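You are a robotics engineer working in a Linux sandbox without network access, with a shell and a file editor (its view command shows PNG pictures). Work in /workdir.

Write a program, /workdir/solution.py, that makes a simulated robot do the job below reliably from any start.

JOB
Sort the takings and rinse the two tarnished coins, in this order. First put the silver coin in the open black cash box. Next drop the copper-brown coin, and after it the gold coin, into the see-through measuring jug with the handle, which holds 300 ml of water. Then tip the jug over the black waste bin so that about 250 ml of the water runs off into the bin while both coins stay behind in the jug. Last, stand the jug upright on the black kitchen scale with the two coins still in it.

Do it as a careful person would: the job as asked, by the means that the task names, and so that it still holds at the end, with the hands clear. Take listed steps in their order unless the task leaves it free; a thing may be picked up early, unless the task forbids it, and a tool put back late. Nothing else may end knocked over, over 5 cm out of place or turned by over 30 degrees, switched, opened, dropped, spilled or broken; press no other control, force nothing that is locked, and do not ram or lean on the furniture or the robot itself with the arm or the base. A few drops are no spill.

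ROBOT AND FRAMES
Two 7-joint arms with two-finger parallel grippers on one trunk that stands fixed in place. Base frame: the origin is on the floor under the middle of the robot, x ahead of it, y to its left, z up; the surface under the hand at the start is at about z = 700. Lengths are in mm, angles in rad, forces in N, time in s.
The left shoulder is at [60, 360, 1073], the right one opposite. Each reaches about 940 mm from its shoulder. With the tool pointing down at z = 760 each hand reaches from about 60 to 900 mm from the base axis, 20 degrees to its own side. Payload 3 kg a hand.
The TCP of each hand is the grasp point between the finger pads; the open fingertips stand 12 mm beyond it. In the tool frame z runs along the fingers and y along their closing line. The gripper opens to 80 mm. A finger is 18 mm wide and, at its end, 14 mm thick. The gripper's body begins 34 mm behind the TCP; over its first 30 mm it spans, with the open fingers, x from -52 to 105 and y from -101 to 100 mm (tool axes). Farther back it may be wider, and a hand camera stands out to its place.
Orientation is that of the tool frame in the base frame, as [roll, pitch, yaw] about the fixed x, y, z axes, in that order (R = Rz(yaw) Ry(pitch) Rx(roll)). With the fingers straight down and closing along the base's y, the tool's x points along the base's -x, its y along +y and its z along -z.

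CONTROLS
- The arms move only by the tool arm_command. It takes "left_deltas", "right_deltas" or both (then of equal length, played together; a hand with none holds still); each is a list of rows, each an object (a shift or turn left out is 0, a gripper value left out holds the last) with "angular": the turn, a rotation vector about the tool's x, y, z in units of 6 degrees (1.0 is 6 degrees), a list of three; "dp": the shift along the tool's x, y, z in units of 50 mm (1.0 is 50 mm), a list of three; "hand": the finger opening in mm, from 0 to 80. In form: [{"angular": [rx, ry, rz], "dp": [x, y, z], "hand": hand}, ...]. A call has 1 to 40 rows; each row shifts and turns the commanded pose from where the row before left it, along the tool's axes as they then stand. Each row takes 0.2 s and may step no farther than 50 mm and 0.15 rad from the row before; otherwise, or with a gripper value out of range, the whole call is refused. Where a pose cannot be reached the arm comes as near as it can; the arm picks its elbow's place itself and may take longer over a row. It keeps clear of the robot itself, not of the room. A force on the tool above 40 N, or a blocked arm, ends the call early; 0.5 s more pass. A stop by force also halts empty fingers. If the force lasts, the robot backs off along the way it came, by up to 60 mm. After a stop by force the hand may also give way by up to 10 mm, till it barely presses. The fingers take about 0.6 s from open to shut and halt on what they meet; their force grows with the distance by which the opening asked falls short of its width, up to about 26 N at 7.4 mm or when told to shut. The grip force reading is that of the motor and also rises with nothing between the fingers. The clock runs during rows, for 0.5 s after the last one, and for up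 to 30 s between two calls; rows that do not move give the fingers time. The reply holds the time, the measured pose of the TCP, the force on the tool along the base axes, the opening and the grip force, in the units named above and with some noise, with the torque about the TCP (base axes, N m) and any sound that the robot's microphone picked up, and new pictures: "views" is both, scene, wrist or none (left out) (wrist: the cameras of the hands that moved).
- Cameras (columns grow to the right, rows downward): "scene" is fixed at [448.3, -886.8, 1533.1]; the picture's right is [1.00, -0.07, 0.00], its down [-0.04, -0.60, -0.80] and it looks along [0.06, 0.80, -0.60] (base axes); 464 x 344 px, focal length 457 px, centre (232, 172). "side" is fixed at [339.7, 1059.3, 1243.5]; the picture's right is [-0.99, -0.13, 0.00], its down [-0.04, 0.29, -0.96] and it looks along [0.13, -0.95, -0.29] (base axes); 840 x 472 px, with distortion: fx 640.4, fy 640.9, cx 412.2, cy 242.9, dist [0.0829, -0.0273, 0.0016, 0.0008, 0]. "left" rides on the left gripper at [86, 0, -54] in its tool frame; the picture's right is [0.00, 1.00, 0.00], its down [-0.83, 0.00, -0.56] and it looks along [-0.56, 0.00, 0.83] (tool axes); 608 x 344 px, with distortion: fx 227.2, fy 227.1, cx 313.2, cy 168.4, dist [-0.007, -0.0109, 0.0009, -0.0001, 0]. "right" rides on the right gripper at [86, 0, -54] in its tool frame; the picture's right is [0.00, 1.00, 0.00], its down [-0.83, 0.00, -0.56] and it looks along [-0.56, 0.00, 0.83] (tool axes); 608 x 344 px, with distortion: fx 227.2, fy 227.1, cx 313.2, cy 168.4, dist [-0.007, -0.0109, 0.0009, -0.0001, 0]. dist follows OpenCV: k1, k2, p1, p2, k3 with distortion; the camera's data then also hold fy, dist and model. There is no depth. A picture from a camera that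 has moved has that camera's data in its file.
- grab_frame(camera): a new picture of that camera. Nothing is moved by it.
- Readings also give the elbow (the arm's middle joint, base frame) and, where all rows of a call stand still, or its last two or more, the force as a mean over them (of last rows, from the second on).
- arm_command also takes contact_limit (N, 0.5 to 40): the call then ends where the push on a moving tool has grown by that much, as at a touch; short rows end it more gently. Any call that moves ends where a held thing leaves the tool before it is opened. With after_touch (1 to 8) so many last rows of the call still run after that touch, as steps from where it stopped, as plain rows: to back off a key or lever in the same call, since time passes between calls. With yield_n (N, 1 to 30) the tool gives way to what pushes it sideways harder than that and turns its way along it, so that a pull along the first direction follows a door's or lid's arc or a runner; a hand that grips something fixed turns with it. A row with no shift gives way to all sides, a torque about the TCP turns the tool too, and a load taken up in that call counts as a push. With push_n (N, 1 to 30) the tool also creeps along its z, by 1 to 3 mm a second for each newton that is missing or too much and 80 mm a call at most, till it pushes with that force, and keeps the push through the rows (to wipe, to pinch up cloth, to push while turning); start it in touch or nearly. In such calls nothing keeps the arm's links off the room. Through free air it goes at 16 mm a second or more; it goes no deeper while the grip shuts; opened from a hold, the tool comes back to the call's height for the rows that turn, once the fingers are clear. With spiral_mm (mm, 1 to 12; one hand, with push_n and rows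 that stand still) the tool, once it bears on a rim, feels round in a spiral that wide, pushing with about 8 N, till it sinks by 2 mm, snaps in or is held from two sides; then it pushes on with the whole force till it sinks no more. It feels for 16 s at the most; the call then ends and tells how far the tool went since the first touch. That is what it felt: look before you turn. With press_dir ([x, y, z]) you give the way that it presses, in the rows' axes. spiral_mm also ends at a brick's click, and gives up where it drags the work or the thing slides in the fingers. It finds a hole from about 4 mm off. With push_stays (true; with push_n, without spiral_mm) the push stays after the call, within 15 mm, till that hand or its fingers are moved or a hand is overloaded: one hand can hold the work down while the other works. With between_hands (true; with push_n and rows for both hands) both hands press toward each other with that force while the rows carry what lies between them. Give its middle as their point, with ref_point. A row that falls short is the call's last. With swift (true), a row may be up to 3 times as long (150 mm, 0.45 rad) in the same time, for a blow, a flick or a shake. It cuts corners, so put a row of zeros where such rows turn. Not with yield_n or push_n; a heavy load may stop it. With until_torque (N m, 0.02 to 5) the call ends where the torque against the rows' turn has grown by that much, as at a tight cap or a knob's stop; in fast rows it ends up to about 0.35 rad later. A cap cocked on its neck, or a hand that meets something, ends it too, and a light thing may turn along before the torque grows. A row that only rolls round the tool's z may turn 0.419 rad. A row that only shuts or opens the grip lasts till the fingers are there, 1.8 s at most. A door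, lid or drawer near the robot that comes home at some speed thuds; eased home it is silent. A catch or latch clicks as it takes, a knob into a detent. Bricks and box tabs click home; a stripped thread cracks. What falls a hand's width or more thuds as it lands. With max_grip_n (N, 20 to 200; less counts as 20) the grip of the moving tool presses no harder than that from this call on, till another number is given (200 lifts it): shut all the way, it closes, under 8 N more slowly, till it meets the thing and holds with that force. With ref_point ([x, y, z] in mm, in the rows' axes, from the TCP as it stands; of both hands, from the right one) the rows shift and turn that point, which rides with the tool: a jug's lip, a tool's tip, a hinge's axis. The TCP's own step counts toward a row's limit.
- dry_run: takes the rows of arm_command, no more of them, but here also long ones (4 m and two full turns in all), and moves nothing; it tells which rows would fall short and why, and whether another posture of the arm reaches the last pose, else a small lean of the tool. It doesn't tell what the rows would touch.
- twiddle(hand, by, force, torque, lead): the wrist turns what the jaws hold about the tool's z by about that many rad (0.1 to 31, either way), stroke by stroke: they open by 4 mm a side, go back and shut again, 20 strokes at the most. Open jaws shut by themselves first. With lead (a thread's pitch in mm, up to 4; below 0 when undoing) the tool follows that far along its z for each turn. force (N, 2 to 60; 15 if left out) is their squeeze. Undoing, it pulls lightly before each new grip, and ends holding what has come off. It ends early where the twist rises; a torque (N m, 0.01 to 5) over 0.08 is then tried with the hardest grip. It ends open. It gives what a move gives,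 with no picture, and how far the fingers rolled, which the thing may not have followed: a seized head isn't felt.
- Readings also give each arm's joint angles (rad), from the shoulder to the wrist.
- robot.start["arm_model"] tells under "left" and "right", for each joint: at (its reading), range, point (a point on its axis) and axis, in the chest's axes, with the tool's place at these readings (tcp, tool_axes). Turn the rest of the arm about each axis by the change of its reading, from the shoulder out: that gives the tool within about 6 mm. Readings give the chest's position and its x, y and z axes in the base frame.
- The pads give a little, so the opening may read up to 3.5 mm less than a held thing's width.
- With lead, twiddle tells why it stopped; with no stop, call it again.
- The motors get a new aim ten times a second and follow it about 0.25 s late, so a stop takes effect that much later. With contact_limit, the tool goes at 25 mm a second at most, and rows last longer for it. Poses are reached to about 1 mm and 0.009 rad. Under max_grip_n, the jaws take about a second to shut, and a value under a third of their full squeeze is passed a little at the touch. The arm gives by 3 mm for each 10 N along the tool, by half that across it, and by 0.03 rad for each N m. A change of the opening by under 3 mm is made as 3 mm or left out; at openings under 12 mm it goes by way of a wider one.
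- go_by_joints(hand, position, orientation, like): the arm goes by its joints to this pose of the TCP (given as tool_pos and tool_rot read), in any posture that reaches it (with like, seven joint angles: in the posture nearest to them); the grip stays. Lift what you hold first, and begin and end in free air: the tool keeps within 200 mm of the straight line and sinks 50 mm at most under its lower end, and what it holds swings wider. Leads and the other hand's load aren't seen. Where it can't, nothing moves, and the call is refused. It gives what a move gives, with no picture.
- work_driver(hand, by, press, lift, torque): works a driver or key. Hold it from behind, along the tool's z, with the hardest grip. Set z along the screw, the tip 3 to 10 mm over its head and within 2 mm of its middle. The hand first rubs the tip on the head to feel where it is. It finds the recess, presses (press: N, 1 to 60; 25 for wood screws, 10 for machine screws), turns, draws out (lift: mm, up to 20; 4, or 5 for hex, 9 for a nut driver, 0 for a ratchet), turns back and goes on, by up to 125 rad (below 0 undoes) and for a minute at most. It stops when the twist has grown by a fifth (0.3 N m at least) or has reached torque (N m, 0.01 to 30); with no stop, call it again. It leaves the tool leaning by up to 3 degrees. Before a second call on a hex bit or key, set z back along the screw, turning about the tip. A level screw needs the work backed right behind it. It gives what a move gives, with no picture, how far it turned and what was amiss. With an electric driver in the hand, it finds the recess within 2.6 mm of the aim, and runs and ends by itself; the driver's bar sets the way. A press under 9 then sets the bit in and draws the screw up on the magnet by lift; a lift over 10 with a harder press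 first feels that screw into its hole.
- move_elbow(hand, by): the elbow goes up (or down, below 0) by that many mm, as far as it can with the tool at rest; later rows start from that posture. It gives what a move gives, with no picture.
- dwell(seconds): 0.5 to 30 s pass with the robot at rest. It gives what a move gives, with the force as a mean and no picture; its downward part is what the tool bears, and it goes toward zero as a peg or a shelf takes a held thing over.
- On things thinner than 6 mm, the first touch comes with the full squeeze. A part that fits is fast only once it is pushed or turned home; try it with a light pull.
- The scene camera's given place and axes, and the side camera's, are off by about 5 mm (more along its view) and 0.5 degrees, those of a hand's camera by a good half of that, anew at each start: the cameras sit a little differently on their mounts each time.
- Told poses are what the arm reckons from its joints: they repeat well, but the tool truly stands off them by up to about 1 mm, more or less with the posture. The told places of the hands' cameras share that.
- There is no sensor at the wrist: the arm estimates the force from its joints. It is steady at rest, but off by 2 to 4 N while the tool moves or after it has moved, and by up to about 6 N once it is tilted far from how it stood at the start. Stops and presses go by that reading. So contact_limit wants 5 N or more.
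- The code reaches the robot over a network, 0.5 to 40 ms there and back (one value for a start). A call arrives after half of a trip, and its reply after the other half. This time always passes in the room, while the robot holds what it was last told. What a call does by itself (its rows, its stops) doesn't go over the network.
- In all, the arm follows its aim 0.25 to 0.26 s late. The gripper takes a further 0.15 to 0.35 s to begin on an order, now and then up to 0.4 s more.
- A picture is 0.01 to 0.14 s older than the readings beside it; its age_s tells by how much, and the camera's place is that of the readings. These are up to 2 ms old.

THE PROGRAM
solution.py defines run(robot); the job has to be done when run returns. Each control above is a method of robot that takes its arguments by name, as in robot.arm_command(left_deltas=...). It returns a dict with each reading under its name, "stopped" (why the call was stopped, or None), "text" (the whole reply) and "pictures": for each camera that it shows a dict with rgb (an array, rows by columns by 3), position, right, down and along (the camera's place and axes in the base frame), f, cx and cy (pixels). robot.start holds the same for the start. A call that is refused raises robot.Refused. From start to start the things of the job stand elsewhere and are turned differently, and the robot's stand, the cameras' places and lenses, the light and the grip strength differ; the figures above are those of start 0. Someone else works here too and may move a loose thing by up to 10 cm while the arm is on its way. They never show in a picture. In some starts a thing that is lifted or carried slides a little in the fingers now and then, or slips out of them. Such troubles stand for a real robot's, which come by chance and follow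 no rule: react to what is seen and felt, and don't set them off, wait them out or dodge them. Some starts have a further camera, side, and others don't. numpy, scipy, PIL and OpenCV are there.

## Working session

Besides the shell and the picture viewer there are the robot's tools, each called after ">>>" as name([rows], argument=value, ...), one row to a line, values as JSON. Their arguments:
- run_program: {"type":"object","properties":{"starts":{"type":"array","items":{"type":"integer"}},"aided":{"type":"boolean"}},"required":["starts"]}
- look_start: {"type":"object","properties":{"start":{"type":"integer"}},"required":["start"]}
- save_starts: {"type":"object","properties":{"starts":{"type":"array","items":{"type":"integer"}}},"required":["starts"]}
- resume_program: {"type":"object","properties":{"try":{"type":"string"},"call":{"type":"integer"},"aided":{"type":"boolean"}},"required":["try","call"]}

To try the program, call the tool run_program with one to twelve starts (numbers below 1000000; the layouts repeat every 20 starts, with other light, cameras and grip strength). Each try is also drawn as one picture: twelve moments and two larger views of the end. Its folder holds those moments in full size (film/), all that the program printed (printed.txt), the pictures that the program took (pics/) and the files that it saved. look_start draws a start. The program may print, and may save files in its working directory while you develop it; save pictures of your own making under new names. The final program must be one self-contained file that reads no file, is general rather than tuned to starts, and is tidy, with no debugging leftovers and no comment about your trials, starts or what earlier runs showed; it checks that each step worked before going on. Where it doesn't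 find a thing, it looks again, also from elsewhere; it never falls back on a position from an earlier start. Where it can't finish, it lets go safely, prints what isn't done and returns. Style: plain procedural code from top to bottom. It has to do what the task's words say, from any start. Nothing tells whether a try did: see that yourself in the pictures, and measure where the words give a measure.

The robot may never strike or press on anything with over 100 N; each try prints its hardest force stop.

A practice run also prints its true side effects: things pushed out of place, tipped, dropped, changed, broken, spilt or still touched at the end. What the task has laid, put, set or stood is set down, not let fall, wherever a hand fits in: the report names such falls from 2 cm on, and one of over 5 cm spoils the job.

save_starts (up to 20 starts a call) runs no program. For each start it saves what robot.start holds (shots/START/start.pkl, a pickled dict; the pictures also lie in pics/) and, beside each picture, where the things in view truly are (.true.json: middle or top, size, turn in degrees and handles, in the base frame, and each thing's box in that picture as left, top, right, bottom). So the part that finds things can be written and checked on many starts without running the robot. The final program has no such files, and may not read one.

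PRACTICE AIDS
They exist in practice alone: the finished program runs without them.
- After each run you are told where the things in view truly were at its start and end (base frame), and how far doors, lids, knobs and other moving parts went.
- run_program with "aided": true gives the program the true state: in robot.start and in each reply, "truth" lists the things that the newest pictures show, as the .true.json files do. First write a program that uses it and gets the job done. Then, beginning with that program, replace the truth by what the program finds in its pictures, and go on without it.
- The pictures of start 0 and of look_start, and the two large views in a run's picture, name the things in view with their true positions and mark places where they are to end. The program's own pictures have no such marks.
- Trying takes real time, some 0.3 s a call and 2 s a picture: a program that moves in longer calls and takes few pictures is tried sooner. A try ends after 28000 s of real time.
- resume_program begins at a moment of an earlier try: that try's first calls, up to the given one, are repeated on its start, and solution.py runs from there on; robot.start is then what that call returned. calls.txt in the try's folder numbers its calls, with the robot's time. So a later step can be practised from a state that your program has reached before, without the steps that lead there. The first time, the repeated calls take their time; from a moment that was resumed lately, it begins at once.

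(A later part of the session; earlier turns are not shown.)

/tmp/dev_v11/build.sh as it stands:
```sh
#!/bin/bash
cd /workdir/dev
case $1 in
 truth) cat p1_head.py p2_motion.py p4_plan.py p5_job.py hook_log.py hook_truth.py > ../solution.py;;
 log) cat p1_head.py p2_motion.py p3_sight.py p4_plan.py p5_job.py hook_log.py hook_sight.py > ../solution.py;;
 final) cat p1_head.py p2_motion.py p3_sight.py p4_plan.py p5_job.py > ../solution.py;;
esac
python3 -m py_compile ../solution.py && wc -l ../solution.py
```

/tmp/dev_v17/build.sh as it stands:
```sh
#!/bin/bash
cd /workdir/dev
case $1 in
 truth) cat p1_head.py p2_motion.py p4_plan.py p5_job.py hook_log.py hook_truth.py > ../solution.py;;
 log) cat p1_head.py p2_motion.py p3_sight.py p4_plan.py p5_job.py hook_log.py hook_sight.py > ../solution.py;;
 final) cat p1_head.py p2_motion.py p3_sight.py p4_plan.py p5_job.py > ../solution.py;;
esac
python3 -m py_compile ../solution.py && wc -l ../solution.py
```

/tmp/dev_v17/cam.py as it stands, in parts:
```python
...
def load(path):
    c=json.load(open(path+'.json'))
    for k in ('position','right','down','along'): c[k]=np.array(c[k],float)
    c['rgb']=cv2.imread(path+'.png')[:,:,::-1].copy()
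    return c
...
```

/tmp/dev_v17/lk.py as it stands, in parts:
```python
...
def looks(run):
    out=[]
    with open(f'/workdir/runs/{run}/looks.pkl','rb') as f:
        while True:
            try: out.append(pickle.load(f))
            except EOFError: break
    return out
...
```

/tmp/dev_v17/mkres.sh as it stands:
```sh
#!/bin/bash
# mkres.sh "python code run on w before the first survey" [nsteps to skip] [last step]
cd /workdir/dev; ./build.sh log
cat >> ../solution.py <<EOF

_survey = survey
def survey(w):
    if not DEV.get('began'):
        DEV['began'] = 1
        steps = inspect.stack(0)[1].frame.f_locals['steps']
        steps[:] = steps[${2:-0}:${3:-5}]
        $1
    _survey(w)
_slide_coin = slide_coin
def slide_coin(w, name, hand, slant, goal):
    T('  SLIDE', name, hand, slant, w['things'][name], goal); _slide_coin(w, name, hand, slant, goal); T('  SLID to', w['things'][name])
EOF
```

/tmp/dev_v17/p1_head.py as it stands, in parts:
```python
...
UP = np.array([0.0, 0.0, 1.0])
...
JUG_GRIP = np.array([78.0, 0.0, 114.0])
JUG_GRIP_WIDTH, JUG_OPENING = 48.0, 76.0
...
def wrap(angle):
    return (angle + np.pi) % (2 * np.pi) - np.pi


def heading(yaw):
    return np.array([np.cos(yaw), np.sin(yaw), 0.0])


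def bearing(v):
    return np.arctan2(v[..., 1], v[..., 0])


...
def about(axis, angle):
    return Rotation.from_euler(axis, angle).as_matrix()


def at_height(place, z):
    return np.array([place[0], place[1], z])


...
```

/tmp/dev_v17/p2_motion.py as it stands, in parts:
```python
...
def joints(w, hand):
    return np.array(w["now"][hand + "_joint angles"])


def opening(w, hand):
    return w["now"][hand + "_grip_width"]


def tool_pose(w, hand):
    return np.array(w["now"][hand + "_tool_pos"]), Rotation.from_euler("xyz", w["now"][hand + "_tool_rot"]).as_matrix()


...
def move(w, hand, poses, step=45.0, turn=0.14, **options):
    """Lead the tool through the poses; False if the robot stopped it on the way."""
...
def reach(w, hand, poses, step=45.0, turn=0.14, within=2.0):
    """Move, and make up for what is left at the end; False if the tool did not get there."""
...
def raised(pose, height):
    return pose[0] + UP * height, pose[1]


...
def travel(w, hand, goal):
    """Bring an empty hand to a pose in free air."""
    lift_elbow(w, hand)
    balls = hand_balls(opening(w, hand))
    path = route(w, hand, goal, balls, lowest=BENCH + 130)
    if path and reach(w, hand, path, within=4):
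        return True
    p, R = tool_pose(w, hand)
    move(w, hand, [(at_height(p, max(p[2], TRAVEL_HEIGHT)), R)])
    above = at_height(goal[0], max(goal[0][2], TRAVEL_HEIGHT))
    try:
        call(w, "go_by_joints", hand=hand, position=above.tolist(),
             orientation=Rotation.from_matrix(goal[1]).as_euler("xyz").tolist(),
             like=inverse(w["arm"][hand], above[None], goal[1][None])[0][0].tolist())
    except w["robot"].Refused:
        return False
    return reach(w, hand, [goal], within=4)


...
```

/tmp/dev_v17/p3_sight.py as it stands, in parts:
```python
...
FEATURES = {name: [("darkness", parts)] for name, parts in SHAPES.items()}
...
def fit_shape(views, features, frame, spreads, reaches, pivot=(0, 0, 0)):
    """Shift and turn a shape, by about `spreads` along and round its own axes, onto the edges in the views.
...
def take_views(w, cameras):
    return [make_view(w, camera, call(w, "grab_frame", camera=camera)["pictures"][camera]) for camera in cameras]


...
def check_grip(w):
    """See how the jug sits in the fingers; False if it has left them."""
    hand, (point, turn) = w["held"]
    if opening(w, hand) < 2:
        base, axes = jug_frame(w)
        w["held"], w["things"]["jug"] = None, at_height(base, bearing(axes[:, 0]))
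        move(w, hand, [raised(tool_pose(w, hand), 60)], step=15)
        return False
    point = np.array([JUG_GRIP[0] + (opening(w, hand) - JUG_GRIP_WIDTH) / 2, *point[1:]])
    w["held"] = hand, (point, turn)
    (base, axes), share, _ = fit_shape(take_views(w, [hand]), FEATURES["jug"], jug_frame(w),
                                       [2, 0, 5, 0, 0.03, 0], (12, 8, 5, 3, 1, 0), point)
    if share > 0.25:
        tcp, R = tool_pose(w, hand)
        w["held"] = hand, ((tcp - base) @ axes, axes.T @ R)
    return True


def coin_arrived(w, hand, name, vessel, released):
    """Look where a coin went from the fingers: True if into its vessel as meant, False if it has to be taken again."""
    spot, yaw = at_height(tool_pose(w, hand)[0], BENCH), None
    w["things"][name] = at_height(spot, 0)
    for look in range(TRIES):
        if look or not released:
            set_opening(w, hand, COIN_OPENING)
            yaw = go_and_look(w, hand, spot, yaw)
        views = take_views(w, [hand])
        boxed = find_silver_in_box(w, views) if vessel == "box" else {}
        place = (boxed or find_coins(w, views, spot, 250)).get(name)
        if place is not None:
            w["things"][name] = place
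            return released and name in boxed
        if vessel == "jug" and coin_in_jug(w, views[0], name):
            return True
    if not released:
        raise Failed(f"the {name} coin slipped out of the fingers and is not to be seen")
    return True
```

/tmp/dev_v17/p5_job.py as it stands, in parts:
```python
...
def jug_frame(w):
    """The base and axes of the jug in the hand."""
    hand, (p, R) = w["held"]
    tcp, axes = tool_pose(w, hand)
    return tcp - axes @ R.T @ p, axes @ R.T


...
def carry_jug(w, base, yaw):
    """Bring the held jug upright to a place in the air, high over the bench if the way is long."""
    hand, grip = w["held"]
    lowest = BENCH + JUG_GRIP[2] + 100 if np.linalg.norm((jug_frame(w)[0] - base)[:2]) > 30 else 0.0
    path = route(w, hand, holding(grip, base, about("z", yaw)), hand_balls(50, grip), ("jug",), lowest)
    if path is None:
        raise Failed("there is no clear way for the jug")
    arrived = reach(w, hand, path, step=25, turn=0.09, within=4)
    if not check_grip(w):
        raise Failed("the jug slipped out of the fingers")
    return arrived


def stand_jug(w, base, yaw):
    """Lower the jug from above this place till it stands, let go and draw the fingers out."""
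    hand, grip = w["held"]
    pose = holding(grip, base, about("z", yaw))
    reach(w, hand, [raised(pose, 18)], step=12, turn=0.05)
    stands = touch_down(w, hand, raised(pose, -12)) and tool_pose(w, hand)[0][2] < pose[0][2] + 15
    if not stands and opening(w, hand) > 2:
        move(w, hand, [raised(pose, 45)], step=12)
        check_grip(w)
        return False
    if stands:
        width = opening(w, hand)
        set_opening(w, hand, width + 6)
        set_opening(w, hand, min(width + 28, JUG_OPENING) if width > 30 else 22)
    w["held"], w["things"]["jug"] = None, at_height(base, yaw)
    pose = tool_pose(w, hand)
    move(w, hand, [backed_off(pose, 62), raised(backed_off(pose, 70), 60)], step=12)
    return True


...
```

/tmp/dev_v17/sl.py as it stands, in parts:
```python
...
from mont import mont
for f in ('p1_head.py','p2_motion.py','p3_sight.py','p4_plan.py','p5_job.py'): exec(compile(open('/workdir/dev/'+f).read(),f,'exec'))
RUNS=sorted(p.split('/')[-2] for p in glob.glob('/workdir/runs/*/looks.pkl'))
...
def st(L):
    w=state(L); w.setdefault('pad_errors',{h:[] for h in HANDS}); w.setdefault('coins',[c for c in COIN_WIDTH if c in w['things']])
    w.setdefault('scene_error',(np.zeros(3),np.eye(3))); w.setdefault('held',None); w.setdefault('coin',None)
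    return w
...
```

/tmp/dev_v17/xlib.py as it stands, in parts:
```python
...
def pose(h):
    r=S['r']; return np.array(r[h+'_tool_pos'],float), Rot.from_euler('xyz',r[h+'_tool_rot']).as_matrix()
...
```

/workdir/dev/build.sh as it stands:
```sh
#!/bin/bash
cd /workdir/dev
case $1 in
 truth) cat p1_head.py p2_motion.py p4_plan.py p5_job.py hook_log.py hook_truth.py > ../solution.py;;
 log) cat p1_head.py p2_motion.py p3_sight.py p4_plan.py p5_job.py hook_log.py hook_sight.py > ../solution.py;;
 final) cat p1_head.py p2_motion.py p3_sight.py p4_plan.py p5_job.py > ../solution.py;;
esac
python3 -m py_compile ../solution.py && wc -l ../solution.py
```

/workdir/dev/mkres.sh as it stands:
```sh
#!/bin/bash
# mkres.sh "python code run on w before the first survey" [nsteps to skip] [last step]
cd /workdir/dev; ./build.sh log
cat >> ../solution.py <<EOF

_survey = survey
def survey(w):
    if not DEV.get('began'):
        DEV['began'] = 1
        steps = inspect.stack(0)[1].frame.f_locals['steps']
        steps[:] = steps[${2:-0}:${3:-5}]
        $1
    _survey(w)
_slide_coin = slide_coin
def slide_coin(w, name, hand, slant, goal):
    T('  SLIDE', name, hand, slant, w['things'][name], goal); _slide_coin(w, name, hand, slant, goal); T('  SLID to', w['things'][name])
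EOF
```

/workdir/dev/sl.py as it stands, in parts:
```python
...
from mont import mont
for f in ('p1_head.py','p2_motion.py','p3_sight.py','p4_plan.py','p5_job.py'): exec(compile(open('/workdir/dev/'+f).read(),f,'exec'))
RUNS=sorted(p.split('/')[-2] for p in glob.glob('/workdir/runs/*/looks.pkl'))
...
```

View /workdir/v/a.png

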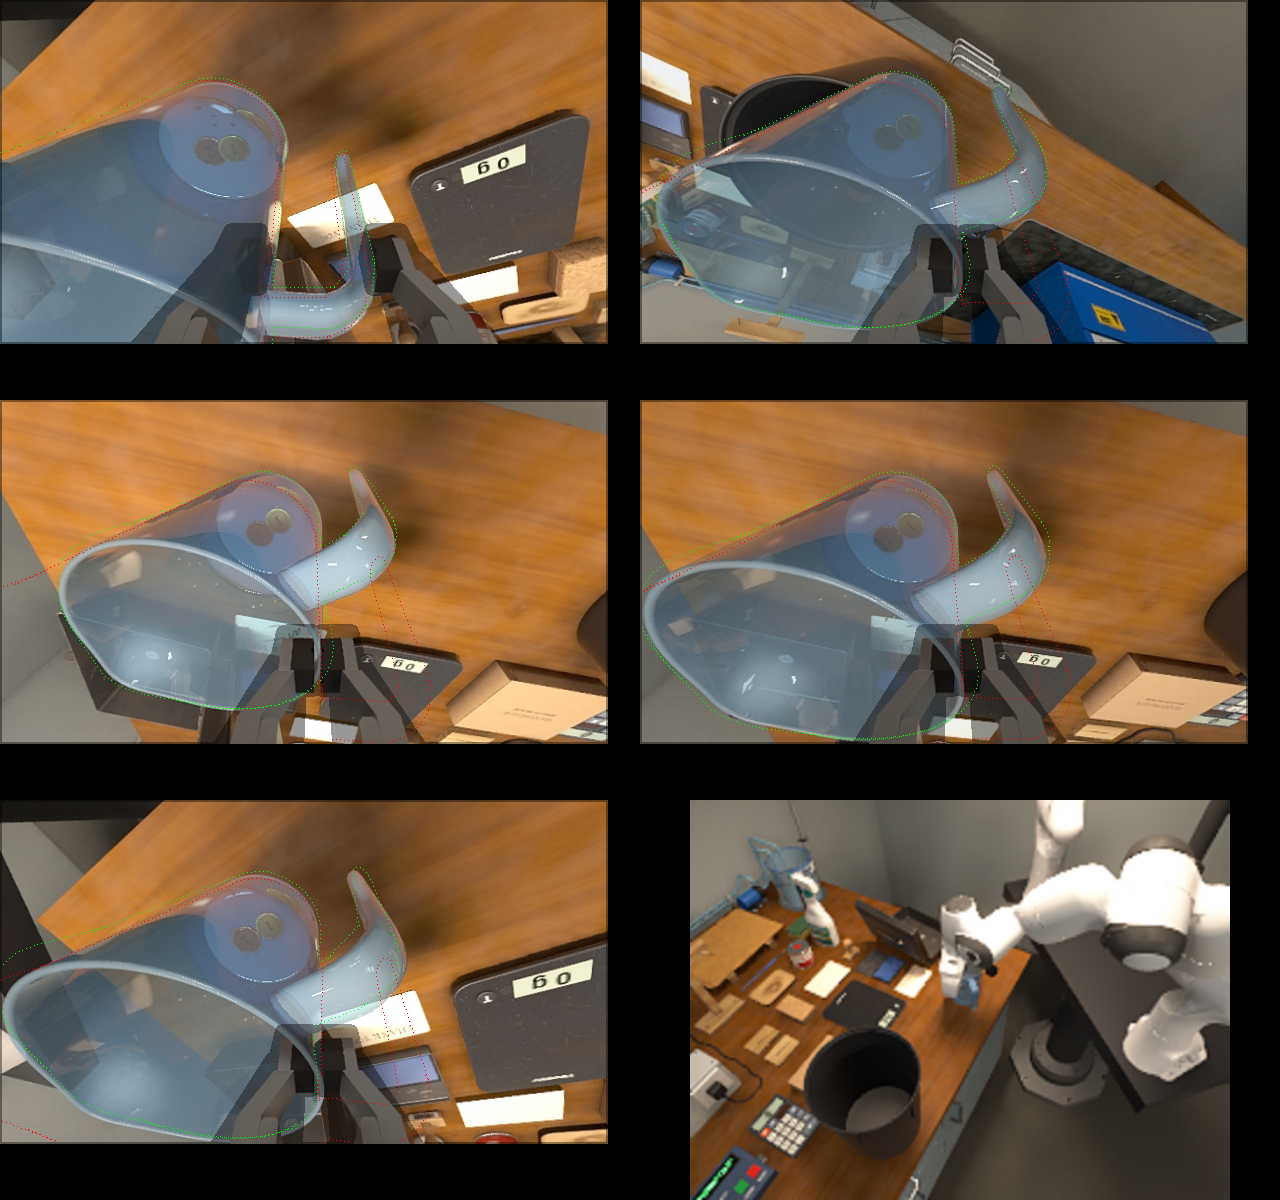

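```bash
cd /workdir/dev; python3 - <<'E'
s=open('p3_sight.py').read()
a=s.index("    point = np.array([JUG_GRIP[0] + (opening(w, hand) - JUG_GRIP_WIDTH) / 2")
b=s.index("def coin_arrived")
s=s[:a]+'''    point = at_height((JUG_GRIP[0] + (opening(w, hand) - JUG_GRIP_WIDTH) / 2) * heading(bearing(point)), point[2])
    by_wall, views, fits = opening(w, hand) < 30, take_views(w, [hand]), []
    w["held"] = hand, (point, turn)
    base, axes = jug_frame(w)
    spreads = [2, 2, 8, 0.03, 0.03, 0.2] if by_wall else [2, 0, 5, 0, 0.03, 0]
    for twist, sunk in product((0, 0.45, -0.45), (0, 12, 24, 36)) if by_wall else ((0, 0), (0, 10)):
        guess = base - sunk * axes[:, 2], axes @ about("z", twist)
        pivot = UP * point[2] if by_wall else point
        fits.append(fit_shape(views, FEATURES["jug"], guess, spreads, (12, 8, 5, 3, 1, 0), pivot))
    (base, axes), share, _ = max(fits, key=lambda fit: fit[1])
    if share > 0.25:
        tcp, R = tool_pose(w, hand)
        w["held"] = hand, ((tcp - base) @ axes, axes.T @ R)
    return True


'''+s[b:]
open('p3_sight.py','w').write(s)
E
cat > h2.py <<'E'
from sl import *
import sl
for run in RUNS:
    Ls=[L for L in looks(run) if L['tag'] in('check_grip',) and L['state'].get('held')]
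    out=[]
    for i,L in enumerate(Ls):
        w=st(L); hand=w['held'][0]
        t=L['raw'].get('jug')
        if not t or t['when']<L['now']['time_s']-0.3: continue
        g=check_grip.__globals__; g['take_views']=lambda w,c: views(L,c,w)
        t0=time.time(); check_grip(w); dt=time.time()-t0
        base,axes=jug_frame(w); c=base+axes@[14.2,0,72.5]
        e=c-np.array(t['centre']); ye=np.degrees(wrap(bearing(axes[:,0])-np.radians(t['yaw']))); te=np.degrees(np.arccos(min(1,axes[2,2])))-t['tilt']
        if opening(w,hand)<30 or np.abs(e).max()>4.5 or abs(te)>1.5: print(run,i,'w',opening(w,hand),'e',e,'yaw %.0f tilt %.1f'%(ye,te),'true tilt',t['tilt'],'grip',w['held'][1][0],'%.2fs'%dt)
        out.append([*e,te])
    if out: print(run,len(out),'rms',np.sqrt(np.mean(np.square(out),0)))
E
python3 h2.py
```

```text
011_start40 6 w 47.9 e [2.49 2.99 1.17] yaw 2 tilt -6.6 true tilt 7 grip [ 74.35   2.16 112.54] 0.06s
011_start40 7 rms [3.14 2.25 1.94 2.53]
011_start42 6 w 46.4 e [-0.22 -4.02 -4.51] yaw 4 tilt 0.6 true tilt 1 grip [ 78.94   1.8  126.57] 0.05s
011_start42 7 rms [1.68 2.95 2.37 0.43]
011_start44 1 w 48.1 e [-1.05  0.79  1.48] yaw -0 tilt -1.9 true tilt 3 grip [ 77.21   0.43 114.49] 0.04s
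011_start44 5 w 47.9 e [ 7.32 -6.82 -3.15] yaw -51 tilt -0.1 true tilt 77 grip [ 75.92   2.34 126.44] 0.04s
011_start44 6 w 47.9 e [-4.06 -5.72 -7.61] yaw -15 tilt -9.5 true tilt 10 grip [ 75.59   2.12 124.47] 0.05s
011_start44 7 rms [3.78 3.57 3.81 3.67]
016_start44 2 rms [0.87 0.6  3.43 0.27]
017_start61 7 rms [0.4  0.84 1.55 0.4 ]
017_start63 7 rms [0.48 0.94 1.84 0.4 ]
017_start65 7 rms [0.44 0.86 2.17 0.53]
017_start67 9 rms [1.04 0.62 1.16 0.76]
017_start68 7 rms [0.65 1.14 0.54 0.42]
017_start69 1 w 4.8 e [ 1.21 -0.79  1.81] yaw 1 tilt 0.2 true tilt 1 grip [ 51.76 -22.63 140.37] 0.21s
017_start69 2 w 2.9 e [ 1.43 -0.55  2.09] yaw 1 tilt -0.1 true tilt 3 grip [ 49.   -28.63 148.81] 0.21s
017_start69 3 w 2.9 e [ 2.07 -1.21  2.39] yaw 1 tilt -0.1 true tilt 3 grip [ 48.52 -28.93 146.09] 0.21s
017_start69 4 w 2.9 e [ 1.94 -1.36  1.63] yaw 1 tilt -0.4 true tilt 3 grip [ 48.34 -29.   145.81] 0.21s
017_start69 5 w 2.9 e [ 1.54 -1.17  1.31] yaw 1 tilt -0.0 true tilt 2 grip [ 47.65 -29.5  143.01] 0.21s
017_start69 6 w 2.9 e [ 1.87 -1.13  2.01] yaw 1 tilt -0.5 true tilt 3 grip [ 47.95 -29.44 142.83] 0.21s
017_start69 7 w 2.9 e [ 2.22 -1.39  1.1 ] yaw 1 tilt -0.5 true tilt 4 grip [ 47.54 -30.04 138.83] 0.21s
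017_start69 8 w 2.9 e [ 1.53 -1.48  1.58] yaw 1 tilt -0.2 true tilt 3 grip [ 47.54 -29.77 138.63] 0.21s
017_start69 9 w 2.9 e [ 1.81 -1.48  1.54] yaw 1 tilt -0.1 true tilt 3 grip [ 47.06 -30.04 133.87] 0.21s
017_start69 10 w 2.9 e [ 1.49 -2.19  1.55] yaw 1 tilt -0.4 true tilt 3 grip [ 46.95 -29.34 134.22] 0.21s
017_start69 11 w 2.9 e [ 1.11 -1.68  1.99] yaw 1 tilt 1.0 true tilt 0 grip [ 46.73 -29.96 133.55] 0.21s
017_start69 12 w 2.9 e [ 1.26 -1.63  1.49] yaw 1 tilt 0.6 true tilt 1 grip [ 46.79 -30.01 133.26] 0.21s
017_start69 13 w 2.9 e [ 1.75 -1.64  1.65] yaw 1 tilt 0.4 true tilt 2 grip [ 46.75 -30.18 133.46] 0.23s
017_start69 14 w 2.9 e [ 1.25 -1.23  1.91] yaw 1 tilt 0.4 true tilt 2 grip [ 47.05 -30.06 133.31] 0.24s
017_start69 22 rms [1.39 1.21 1.77 0.46]
017_start71 7 rms [1.29 0.58 1.29 0.64]
017_start72 7 rms [0.52 0.32 1.16 0.4 ]
```

```bash
cd /workdir; grep " left " runs/017_start67/trace.txt | sed 's/\] \[.*\] F.* q / q /' | cut -c1-140 | head -52; python3 - <<'E'
import pickle
s=pickle.load(open('/workdir/shots/0/start.pkl','rb'))
print(s['arm_model']['left']['range'])
E
```

```text
5 4.2 move<reach<travel<survey left 2 [420.0, 170.1, 1199.5 q [0.16, -0.35, 0.23, 2.06, 0.18, 1.64, 0.45]  
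7 6.4 move<reach<travel<survey left 7 [649.8, 200.2, 1179.6 q [0.11, 0.34, 0.17, 1.31, 0.0, 1.72, 0.23]  
9 9.4 move<reach<travel<park left 11 [520.2, 558.9, 1281.2 q [-0.19, -0.14, -0.33, 1.7, 0.3, 1.64, -1.76]  
  PINCH copper [324. -50.   0.] 0.0 left [0.65 0.  ]
39 60.1 set_opening<touch_coin<pick_up_coin<move_coin left 1 [521.3, 559.3, 1281.4 q [-0.19, -0.13, -0.33, 1.69, 0.3, 1.64, -1.75]  
40 64.8 move<reach<travel<touch_coin left 19 [324.6, -49.4, 840.9 q [-1.11, -0.47, 2.18, 2.4, 0.73, 0.59, 1.14]  
44 66.2 move<reach<touch_coin<pick_up_coin left 1 [324.9, -49.5, 842.1 q [-1.11, -0.47, 2.18, 2.4, 0.73, 0.59, 1.14]  
46 68.3 move<reach<touch_coin<pick_up_coin left 6 [323.7, -52.4, 739.7 q [-1.36, -0.71, 2.5, 2.28, 1.03, 0.47, 0.94]  
48 70.2 move<reach<touch_coin<pick_up_coin left 4 [323.3, -52.3, 720.0 q [-1.4, -0.76, 2.54, 2.26, 1.09, 0.45, 0.9]  
49 70.9 move<reach<touch_coin<pick_up_coin left 1 [324.2, -51.5, 718.8 q [-1.4, -0.76, 2.54, 2.25, 1.09, 0.45, 0.89]  
50 72.8 move<touch_down<touch_coin<pick_up_coin left 11 [324.2, -52.1, 711.9 q [-1.38, -0.79, 2.53, 2.24, 1.14, 0.47, 0.87] stopped in row 7
51 74.4 set_opening<pick_up_coin<move_coin<run left 1 [324.2, -52.1, 711.9 q [-1.38, -0.79, 2.53, 2.24, 1.13, 0.47, 0.87]  
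52 75.9 move<pick_up_coin<move_coin<run left 5 [323.8, -51.4, 723.8 q [-1.36, -0.77, 2.5, 2.26, 1.11, 0.48, 0.88]  
53 77.2 move<pick_up_coin<move_coin<run left 4 [323.8, -52.4, 757.9 q [-1.28, -0.69, 2.41, 2.3, 1.03, 0.52, 0.94]  
54 80.3 move<reach<deliver_coin<move_coin left 11 [508.0, -9.5, 942.0 q [-1.46, -0.5, 2.08, 2.05, 0.56, 0.91, 0.58]  
58 82.5 move<deliver_coin<move_coin<run left 5 [505.9, -6.6, 860.7 q [-1.58, -0.63, 2.24, 2.08, 0.71, 0.78, 0.48]  
59 84.5 move<deliver_coin<move_coin<run left 7 [505.4, -7.9, 833.1 q [-1.61, -0.68, 2.3, 2.07, 0.78, 0.73, 0.44]  
60 85.6 set_opening<deliver_coin<move_coin<run left 1 [504.9, -8.0, 833.0 q [-1.61, -0.68, 2.3, 2.07, 0.78, 0.73, 0.44]  
62 88.5 move<deliver_coin<move_coin<run left 7 [505.5, -8.7, 942.7 q [-1.44, -0.49, 2.07, 2.07, 0.55, 0.89, 0.58]  
  PINCH gold [605. 246.   0.] 0.0 left [0. 0.]
64 90.7 set_opening<touch_coin<pick_up_coin<move_coin left 1 [505.6, -8.7, 942.7 q [-1.44, -0.49, 2.07, 2.07, 0.55, 0.89, 0.58]  
65 92.1 lift_elbow<travel<touch_coin<pick_up_coin left 0 [505.7, -8.4, 942.4 q [-1.87, -0.3, 2.54, 2.09, 0.23, 0.81, 0.79]  
66 94.5 move<reach<travel<touch_coin left 8 [604.5, 246.2, 842.3 q [-2.25, -0.51, 2.47, 2.17, 0.54, 0.64, -0.17]  
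70 95.9 move<reach<touch_coin<pick_up_coin left 1 [604.5, 246.2, 842.6 q [-2.24, -0.51, 2.46, 2.17, 0.54, 0.63, -0.16]  
72 98.0 move<reach<touch_coin<pick_up_coin left 6 [604.2, 245.4, 739.3 q [-2.26, -0.8, 2.52, 2.07, 0.9, 0.56, -0.39]  
74 100.4 move<touch_coin<pick_up_coin<move_coin left 6 [604.8, 245.5, 842.1 q [-2.09, -0.59, 2.31, 2.15, 0.7, 0.69, -0.26]  
75 102.3 lift_elbow<travel<park<touch_coin left 0 [604.5, 245.8, 842.1 q [-2.52, -0.43, 2.74, 2.19, 0.3, 0.57, 0.0]  
76 105.9 move<reach<travel<park left 14 [519.2, 560.0, 1279.3 q [-2.21, 0.52, 2.0, 1.72, -0.12, 1.59, -1.42]  
77 107.3 lift_elbow<park<touch_coin<pick_up_coin left 0 [519.4, 560.3, 1279.5 q [-2.74, 0.21, 2.3, 1.71, 0.19, 1.61, -1.66]  
112 152.3 set_opening<take_jug<get_jug<bring_over_bin left 1 [518.9, 560.1, 1279.7 q [-2.73, 0.21, 2.29, 1.71, 0.19, 1.61, -1.66]  
113 156.3 move<reach<travel<take_jug left 16 [592.9, -18.1, 943.8 q [-1.91, -0.57, 2.44, 1.76, 0.44, 0.98, -1.39]  
114 157.0 move<reach<take_jug<get_jug left 1 [591.9, -18.6, 943.8 q [-1.9, -0.56, 2.43, 1.77, 0.43, 0.96, -1.39]  
116 158.8 move<reach<take_jug<get_jug left 4 [593.5, -15.5, 876.1 q [-1.94, -0.68, 2.48, 1.78, 0.53, 0.87, -1.43]  
118 160.0 move<reach<take_jug<get_jug left 1 [592.1, -17.7, 872.5 q [-1.94, -0.68, 2.48, 1.79, 0.55, 0.86, -1.43]  
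119 160.7 move<reach<take_jug<get_jug left 1 [592.5, -16.2, 871.3 q [-1.94, -0.68, 2.48, 1.79, 0.55, 0.85, -1.43]  
120 163.8 move<take_jug<get_jug<bring_over_bin left 13 [592.8, -16.3, 814.1 q [-1.95, -0.8, 2.5, 1.77, 0.64, 0.79, -1.48]  
121 165.4 set_opening<take_jug<get_jug<bring_over_bin left 1 [592.3, -16.4, 814.4 q [-1.95, -0.8, 2.5, 1.77, 0.64, 0.78, -1.49]  
122 167.0 move<take_jug<get_jug<bring_over_bin left 5 [592.7, -16.6, 826.2 q [-1.94, -0.78, 2.49, 1.77, 0.63, 0.81, -1.48]  
123 168.5 move<take_jug<get_jug<bring_over_bin left 5 [592.0, -16.3, 858.8 q [-1.91, -0.73, 2.44, 1.78, 0.6, 0.86, -1.46]  
125 175.3 move<reach<carry_jug<bring_over_bin left 28 [784.8, 468.6, 1112.2 q [-2.77, -0.87, 2.1, 0.97, 0.74, 1.63, -0.69]  
129 179.0 move<reach<tip_jug<bring_over_bin left 15 [832.5, 444.3, 1169.6 q [-2.46, -1.05, 1.8, 1.03, 0.36, 1.25, -0.49]  
130 179.7 move<reach<tip_jug<bring_over_bin left 1 [832.8, 442.6, 1169.4 q [-2.46, -1.05, 1.8, 1.04, 0.35, 1.24, -0.5]  
134 184.2 move<reach<tip_jug<pour_off left 19 [830.8, 415.2, 1164.4 q [-2.3, -1.18, 1.67, 1.19, 0.24, 1.1, -0.39]  
136 187.4 move<reach<tip_jug<pour_off left 13 [824.1, 392.7, 1156.6 q [-2.19, -1.28, 1.6, 1.3, 0.18, 1.02, -0.3]  
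138 189.8 move<reach<tip_jug<pour_off left 9 [821.5, 379.7, 1147.3 q [-2.15, -1.35, 1.56, 1.33, 0.14, 1.01, -0.25]  
141 197.1 move<reach<tip_jug<pour_off left 11 [835.7, 436.0, 1170.0 q [-2.43, -1.08, 1.77, 1.05, 0.32, 1.22, -0.47]  
142 197.8 move<reach<tip_jug<pour_off left 1 [836.4, 435.1, 1169.5 q [-2.44, -1.08, 1.78, 1.04, 0.33, 1.23, -0.47]  
143 200.7 move<reach<tip_jug<pour_off left 12 [784.0, 469.2, 1116.1 q [-2.81, -0.87, 2.13, 0.94, 0.74, 1.66, -0.68]  
144 201.4 move<reach<tip_jug<pour_off left 1 [783.4, 469.0, 1113.3 q [-2.79, -0.86, 2.13, 0.97, 0.74, 1.64, -0.68]  
145 202.1 move<reach<tip_jug<pour_off left 1 [784.3, 470.3, 1114.5 q [-2.81, -0.87, 2.13, 0.95, 0.74, 1.65, -0.68]  
146 208.8 move<reach<carry_jug<restand_jug left 28 [589.7, -16.1, 858.2 q [-1.93, -0.73, 2.46, 1.76, 0.6, 0.91, -1.46]  
148 210.2 move<reach<stand_jug<restand_jug left 4 [590.2, -16.0, 831.8 q [-1.95, -0.78, 2.48, 1.74, 0.63, 0.88, -1.48]  
[[-2.86234, 2.86234], [-1.72788, 1.72788], [-2.86234, 2.86234], [0.10472, 3.03687], [-2.86234, 2.86234], [-0.57596, 3.12414], [-3.64774, 2.07694]]
```

```bash
cd /workdir/dev; python3 - <<'E'
import glob,re,json
for f in sorted(glob.glob('/workdir/runs/*/trace.txt')):
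    m=0
    for l in open(f):
        r=re.search(r' q (\[.*?\])',l)
        if r: m=max(m,abs(json.loads(r.group(1))[2]))
    if m>1.1: print(f.split('/')[-2],m)
s=open('p2_motion.py').read()
s=s.replace('''    """Bring an empty hand to a pose in free air."""
''','''    """Bring an empty hand to a pose in free air; by the joints if its way is barred or the shoulder turned over."""
''')
s=s.replace('''    if path and reach(w, hand, path, within=4):
''','''    if path and reach(w, hand, path, within=4) and abs(joints(w, hand)[2]) < np.pi / 2:
''')
open('p2_motion.py','w').write(s)
s=open('p5_job.py').read()
s=s.replace("arrived = reach(w, hand, path, step=25, turn=0.09, within=4)","arrived = reach(w, hand, path, step=35, turn=0.12, within=4)")
s=s.replace("    reach(w, hand, [raised(pose, 18)], step=12, turn=0.05)\n","    move(w, hand, [raised(pose, 15)], step=5, turn=0.05, contact_limit=10)\n")
s=s.replace("< pose[0][2] + 15\n    if not stands","< pose[0][2] + 13\n    if not stands")
open('p5_job.py','w').write(s)
E
./mkres.sh "w['coins'][:] = ['copper', 'gold']" 1 2; sed -n 36,40p ../runs/017_start67/calls.txt
```

```text
009_start10 2.35
009_start2 1.28
010_start22 2.55
010_start26 2.35
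010_start27 2.58
010_start29 2.31
010_start31 2.64
010_start32 2.56
010_start36 2.26
011_start40 1.17
016_start44 1.13
017_start61 2.64
017_start67 2.74
017_start71 1.15
1530 ../solution.py
36 52.4 s arm_command
37 52.4 s grab_frame
38 59.0 s arm_command
39 60.1 s arm_command
40 64.8 s arm_command
```

>>> resume_program(try="017_start67", call=44, aided=true)

```text
start 67: the program ran to its end; ended at 141 s after 44 calls; force stops 0; side effects: none; picture: runs/018_start67/film.png
truly, at the start (base frame, mm): coin middle [378.0, 18.0, 701.0], turned -135.0 degrees; cash box middle [566.0, -332.0, 726.0], turned 135.0 degrees; coin middle [324.0, -52.0, 701.0], turned -156.0 degrees; measuring jug middle [528.0, -8.0, 772.0], turned -9.0 degrees; coin middle [605.0, 244.0, 701.0], turned -135.0 degrees; waste bin middle [820.0, 311.0, 835.0], turned -135.0 degrees; kitchen scale pan top [819.0, -69.0, 718.0], turned -135.0 degrees
truly, at the end (base frame, mm): coin middle [577.0, -324.0, 705.0], turned 165.0 degrees; cash box middle [566.0, -332.0, 727.0], turned 135.0 degrees; coin middle [505.0, -8.0, 705.0], turned -171.0 degrees; measuring jug middle [528.0, -8.0, 772.0], turned -9.0 degrees; coin middle [605.0, 244.0, 701.0], turned -135.0 degrees; waste bin middle [820.0, 311.0, 835.0], turned -135.0 degrees; kitchen scale pan top [819.0, -69.0, 718.0], turned -135.0 degrees
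truly, parts that move: glass cleaner trigger turns from 0 (shut) to 20 (open) degrees: -0 at the start, -0 to -0 on the way, -0 at the end; cash box lid turns from 0 (shut) to 105 (open) degrees: 105 at the start, 105 to 105 on the way, 105 at the end; kitchen scale tare button slides from 0 (shut) to 2 (open) mm: -0 at the start, -0 to -0 on the way, -0 at the end; cash box key turns from 0 (shut) to 90 (open) degrees: 0 at the start, 0 to 0 on the way, 0 at the end; cupboard door turns from 0 (shut) to 110 (open) degrees: 0 at the start, 0 to 0 on the way, 0 at the end
Done: the copper coin into the jug
```

```bash
cd /workdir; grep -E " left | right " runs/018_start67/trace.txt | sed 's/\] \[.*\] F.* q / q /' | cut -c1-140 | head -32
```

```text
1 67.4 set_opening<survey<survey<run left 1 [324.8, -49.5, 842.2 q [-1.11, -0.47, 2.18, 2.4, 0.73, 0.59, 1.14]  
2 68.7 set_opening<survey<survey<run right 1 [522.6, -560.3, 1280.3 q [0.6, -0.25, -1.0, 1.69, 0.14, 1.61, -1.62]  
6 72.4 move<reach<travel<survey left 11 [420.5, 171.1, 1200.0 q [-0.24, -0.4, 0.54, 2.06, 0.29, 1.68, 0.33]  
8 74.7 move<reach<travel<survey left 7 [650.8, 198.7, 1179.4 q [-0.18, 0.38, 0.57, 1.3, -0.13, 1.73, 0.32]  
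10 78.6 move<reach<travel<park left 11 [521.3, 559.3, 1281.8 q [-0.62, -0.13, 0.07, 1.69, 0.35, 1.65, -1.8]  
11 81.9 move<reach<travel<survey right 12 [420.2, -169.1, 1199.9 q [0.39, -0.34, 0.03, 2.07, 0.13, 1.63, 0.52]  
13 84.1 move<reach<travel<survey right 7 [650.3, -199.9, 1180.0 q [0.29, 0.34, -0.06, 1.3, 0.06, 1.72, 0.18]  
  PINCH copper [323. -53.   0.] 0.0 left [0.52 0.  ]
15 98.1 move<reach<travel<park right 11 [518.8, -558.7, 1279.5 q [0.04, -0.16, -0.54, 1.71, 0.27, 1.62, -1.73]  
16 100.0 set_opening<touch_coin<pick_up_coin<move_coin left 1 [520.5, 560.3, 1281.8 q [-0.63, -0.13, 0.07, 1.69, 0.35, 1.65, -1.8]  
17 104.9 move<reach<travel<touch_coin left 19 [321.4, -53.0, 842.6 q [-0.81, -0.87, 1.87, 2.34, 1.17, 0.92, 0.77]  
18 106.6 move<travel<touch_coin<pick_up_coin left 6 [321.5, -52.3, 1040.2 q [-0.5, -0.81, 1.31, 2.26, 0.82, 1.27, 0.92]  
19 109.6 travel<touch_coin<pick_up_coin<move_coin left 0 [322.8, -52.8, 1040.1 q [0.91, -0.14, 0.09, 2.31, 0.02, 0.96, 1.52]  
20 111.3 move<reach<travel<touch_coin left 6 [323.1, -51.3, 841.5 q [0.9, 0.26, 0.1, 2.44, -0.06, 0.46, 1.57]  
24 112.9 move<reach<touch_coin<pick_up_coin left 1 [323.3, -53.3, 842.4 q [0.9, 0.26, 0.1, 2.43, -0.06, 0.46, 1.56]  
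26 115.1 move<reach<touch_coin<pick_up_coin left 6 [324.2, -52.6, 739.9 q [0.94, 0.54, 0.05, 2.37, -0.11, 0.23, 1.61]  
28 117.3 move<reach<touch_coin<pick_up_coin left 4 [325.1, -53.7, 718.8 q [0.94, 0.6, 0.04, 2.34, -0.11, 0.21, 1.61]  
29 118.0 move<reach<touch_coin<pick_up_coin left 1 [325.3, -52.0, 719.0 q [0.94, 0.6, 0.04, 2.35, -0.11, 0.19, 1.6]  
30 119.9 move<touch_down<touch_coin<pick_up_coin left 11 [325.5, -52.8, 712.9 q [0.94, 0.62, 0.04, 2.34, -0.11, 0.18, 1.6] stopped in row 7 
31 121.5 set_opening<pick_up_coin<move_coin<run left 1 [325.6, -52.7, 713.0 q [0.94, 0.62, 0.04, 2.34, -0.11, 0.18, 1.6]  
32 122.8 move<pick_up_coin<move_coin<run left 4 [325.5, -52.1, 724.1 q [0.94, 0.59, 0.04, 2.35, -0.1, 0.21, 1.6]  
33 124.1 move<pick_up_coin<move_coin<run left 4 [324.9, -52.3, 757.1 q [0.93, 0.49, 0.05, 2.38, -0.09, 0.27, 1.59]  
34 127.6 move<reach<deliver_coin<move_coin left 12 [508.0, -6.2, 943.1 q [0.61, 0.25, 0.08, 2.09, -0.02, 0.8, 0.97]  
38 130.1 move<deliver_coin<move_coin<run left 5 [506.9, -8.3, 860.3 q [0.61, 0.4, 0.08, 2.12, -0.05, 0.62, 0.98]  
39 132.0 move<deliver_coin<move_coin<run left 7 [506.8, -7.5, 833.7 q [0.61, 0.46, 0.07, 2.11, -0.05, 0.56, 0.98]  
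40 133.1 set_opening<deliver_coin<move_coin<run left 1 [506.8, -7.6, 833.8 q [0.62, 0.46, 0.06, 2.12, -0.06, 0.56, 1.0]  
42 136.0 move<deliver_coin<move_coin<run left 7 [507.5, -7.4, 943.3 q [0.61, 0.25, 0.08, 2.1, -0.04, 0.79, 0.97]  
44 140.8 move<reach<travel<park left 16 [522.8, 559.6, 1280.6 q [0.51, -0.21, -0.93, 1.69, 0.18, 1.62, -1.66]  
```

```bash
cd /workdir/dev; ./build.sh log
```

```text
1530 ../solution.py
```

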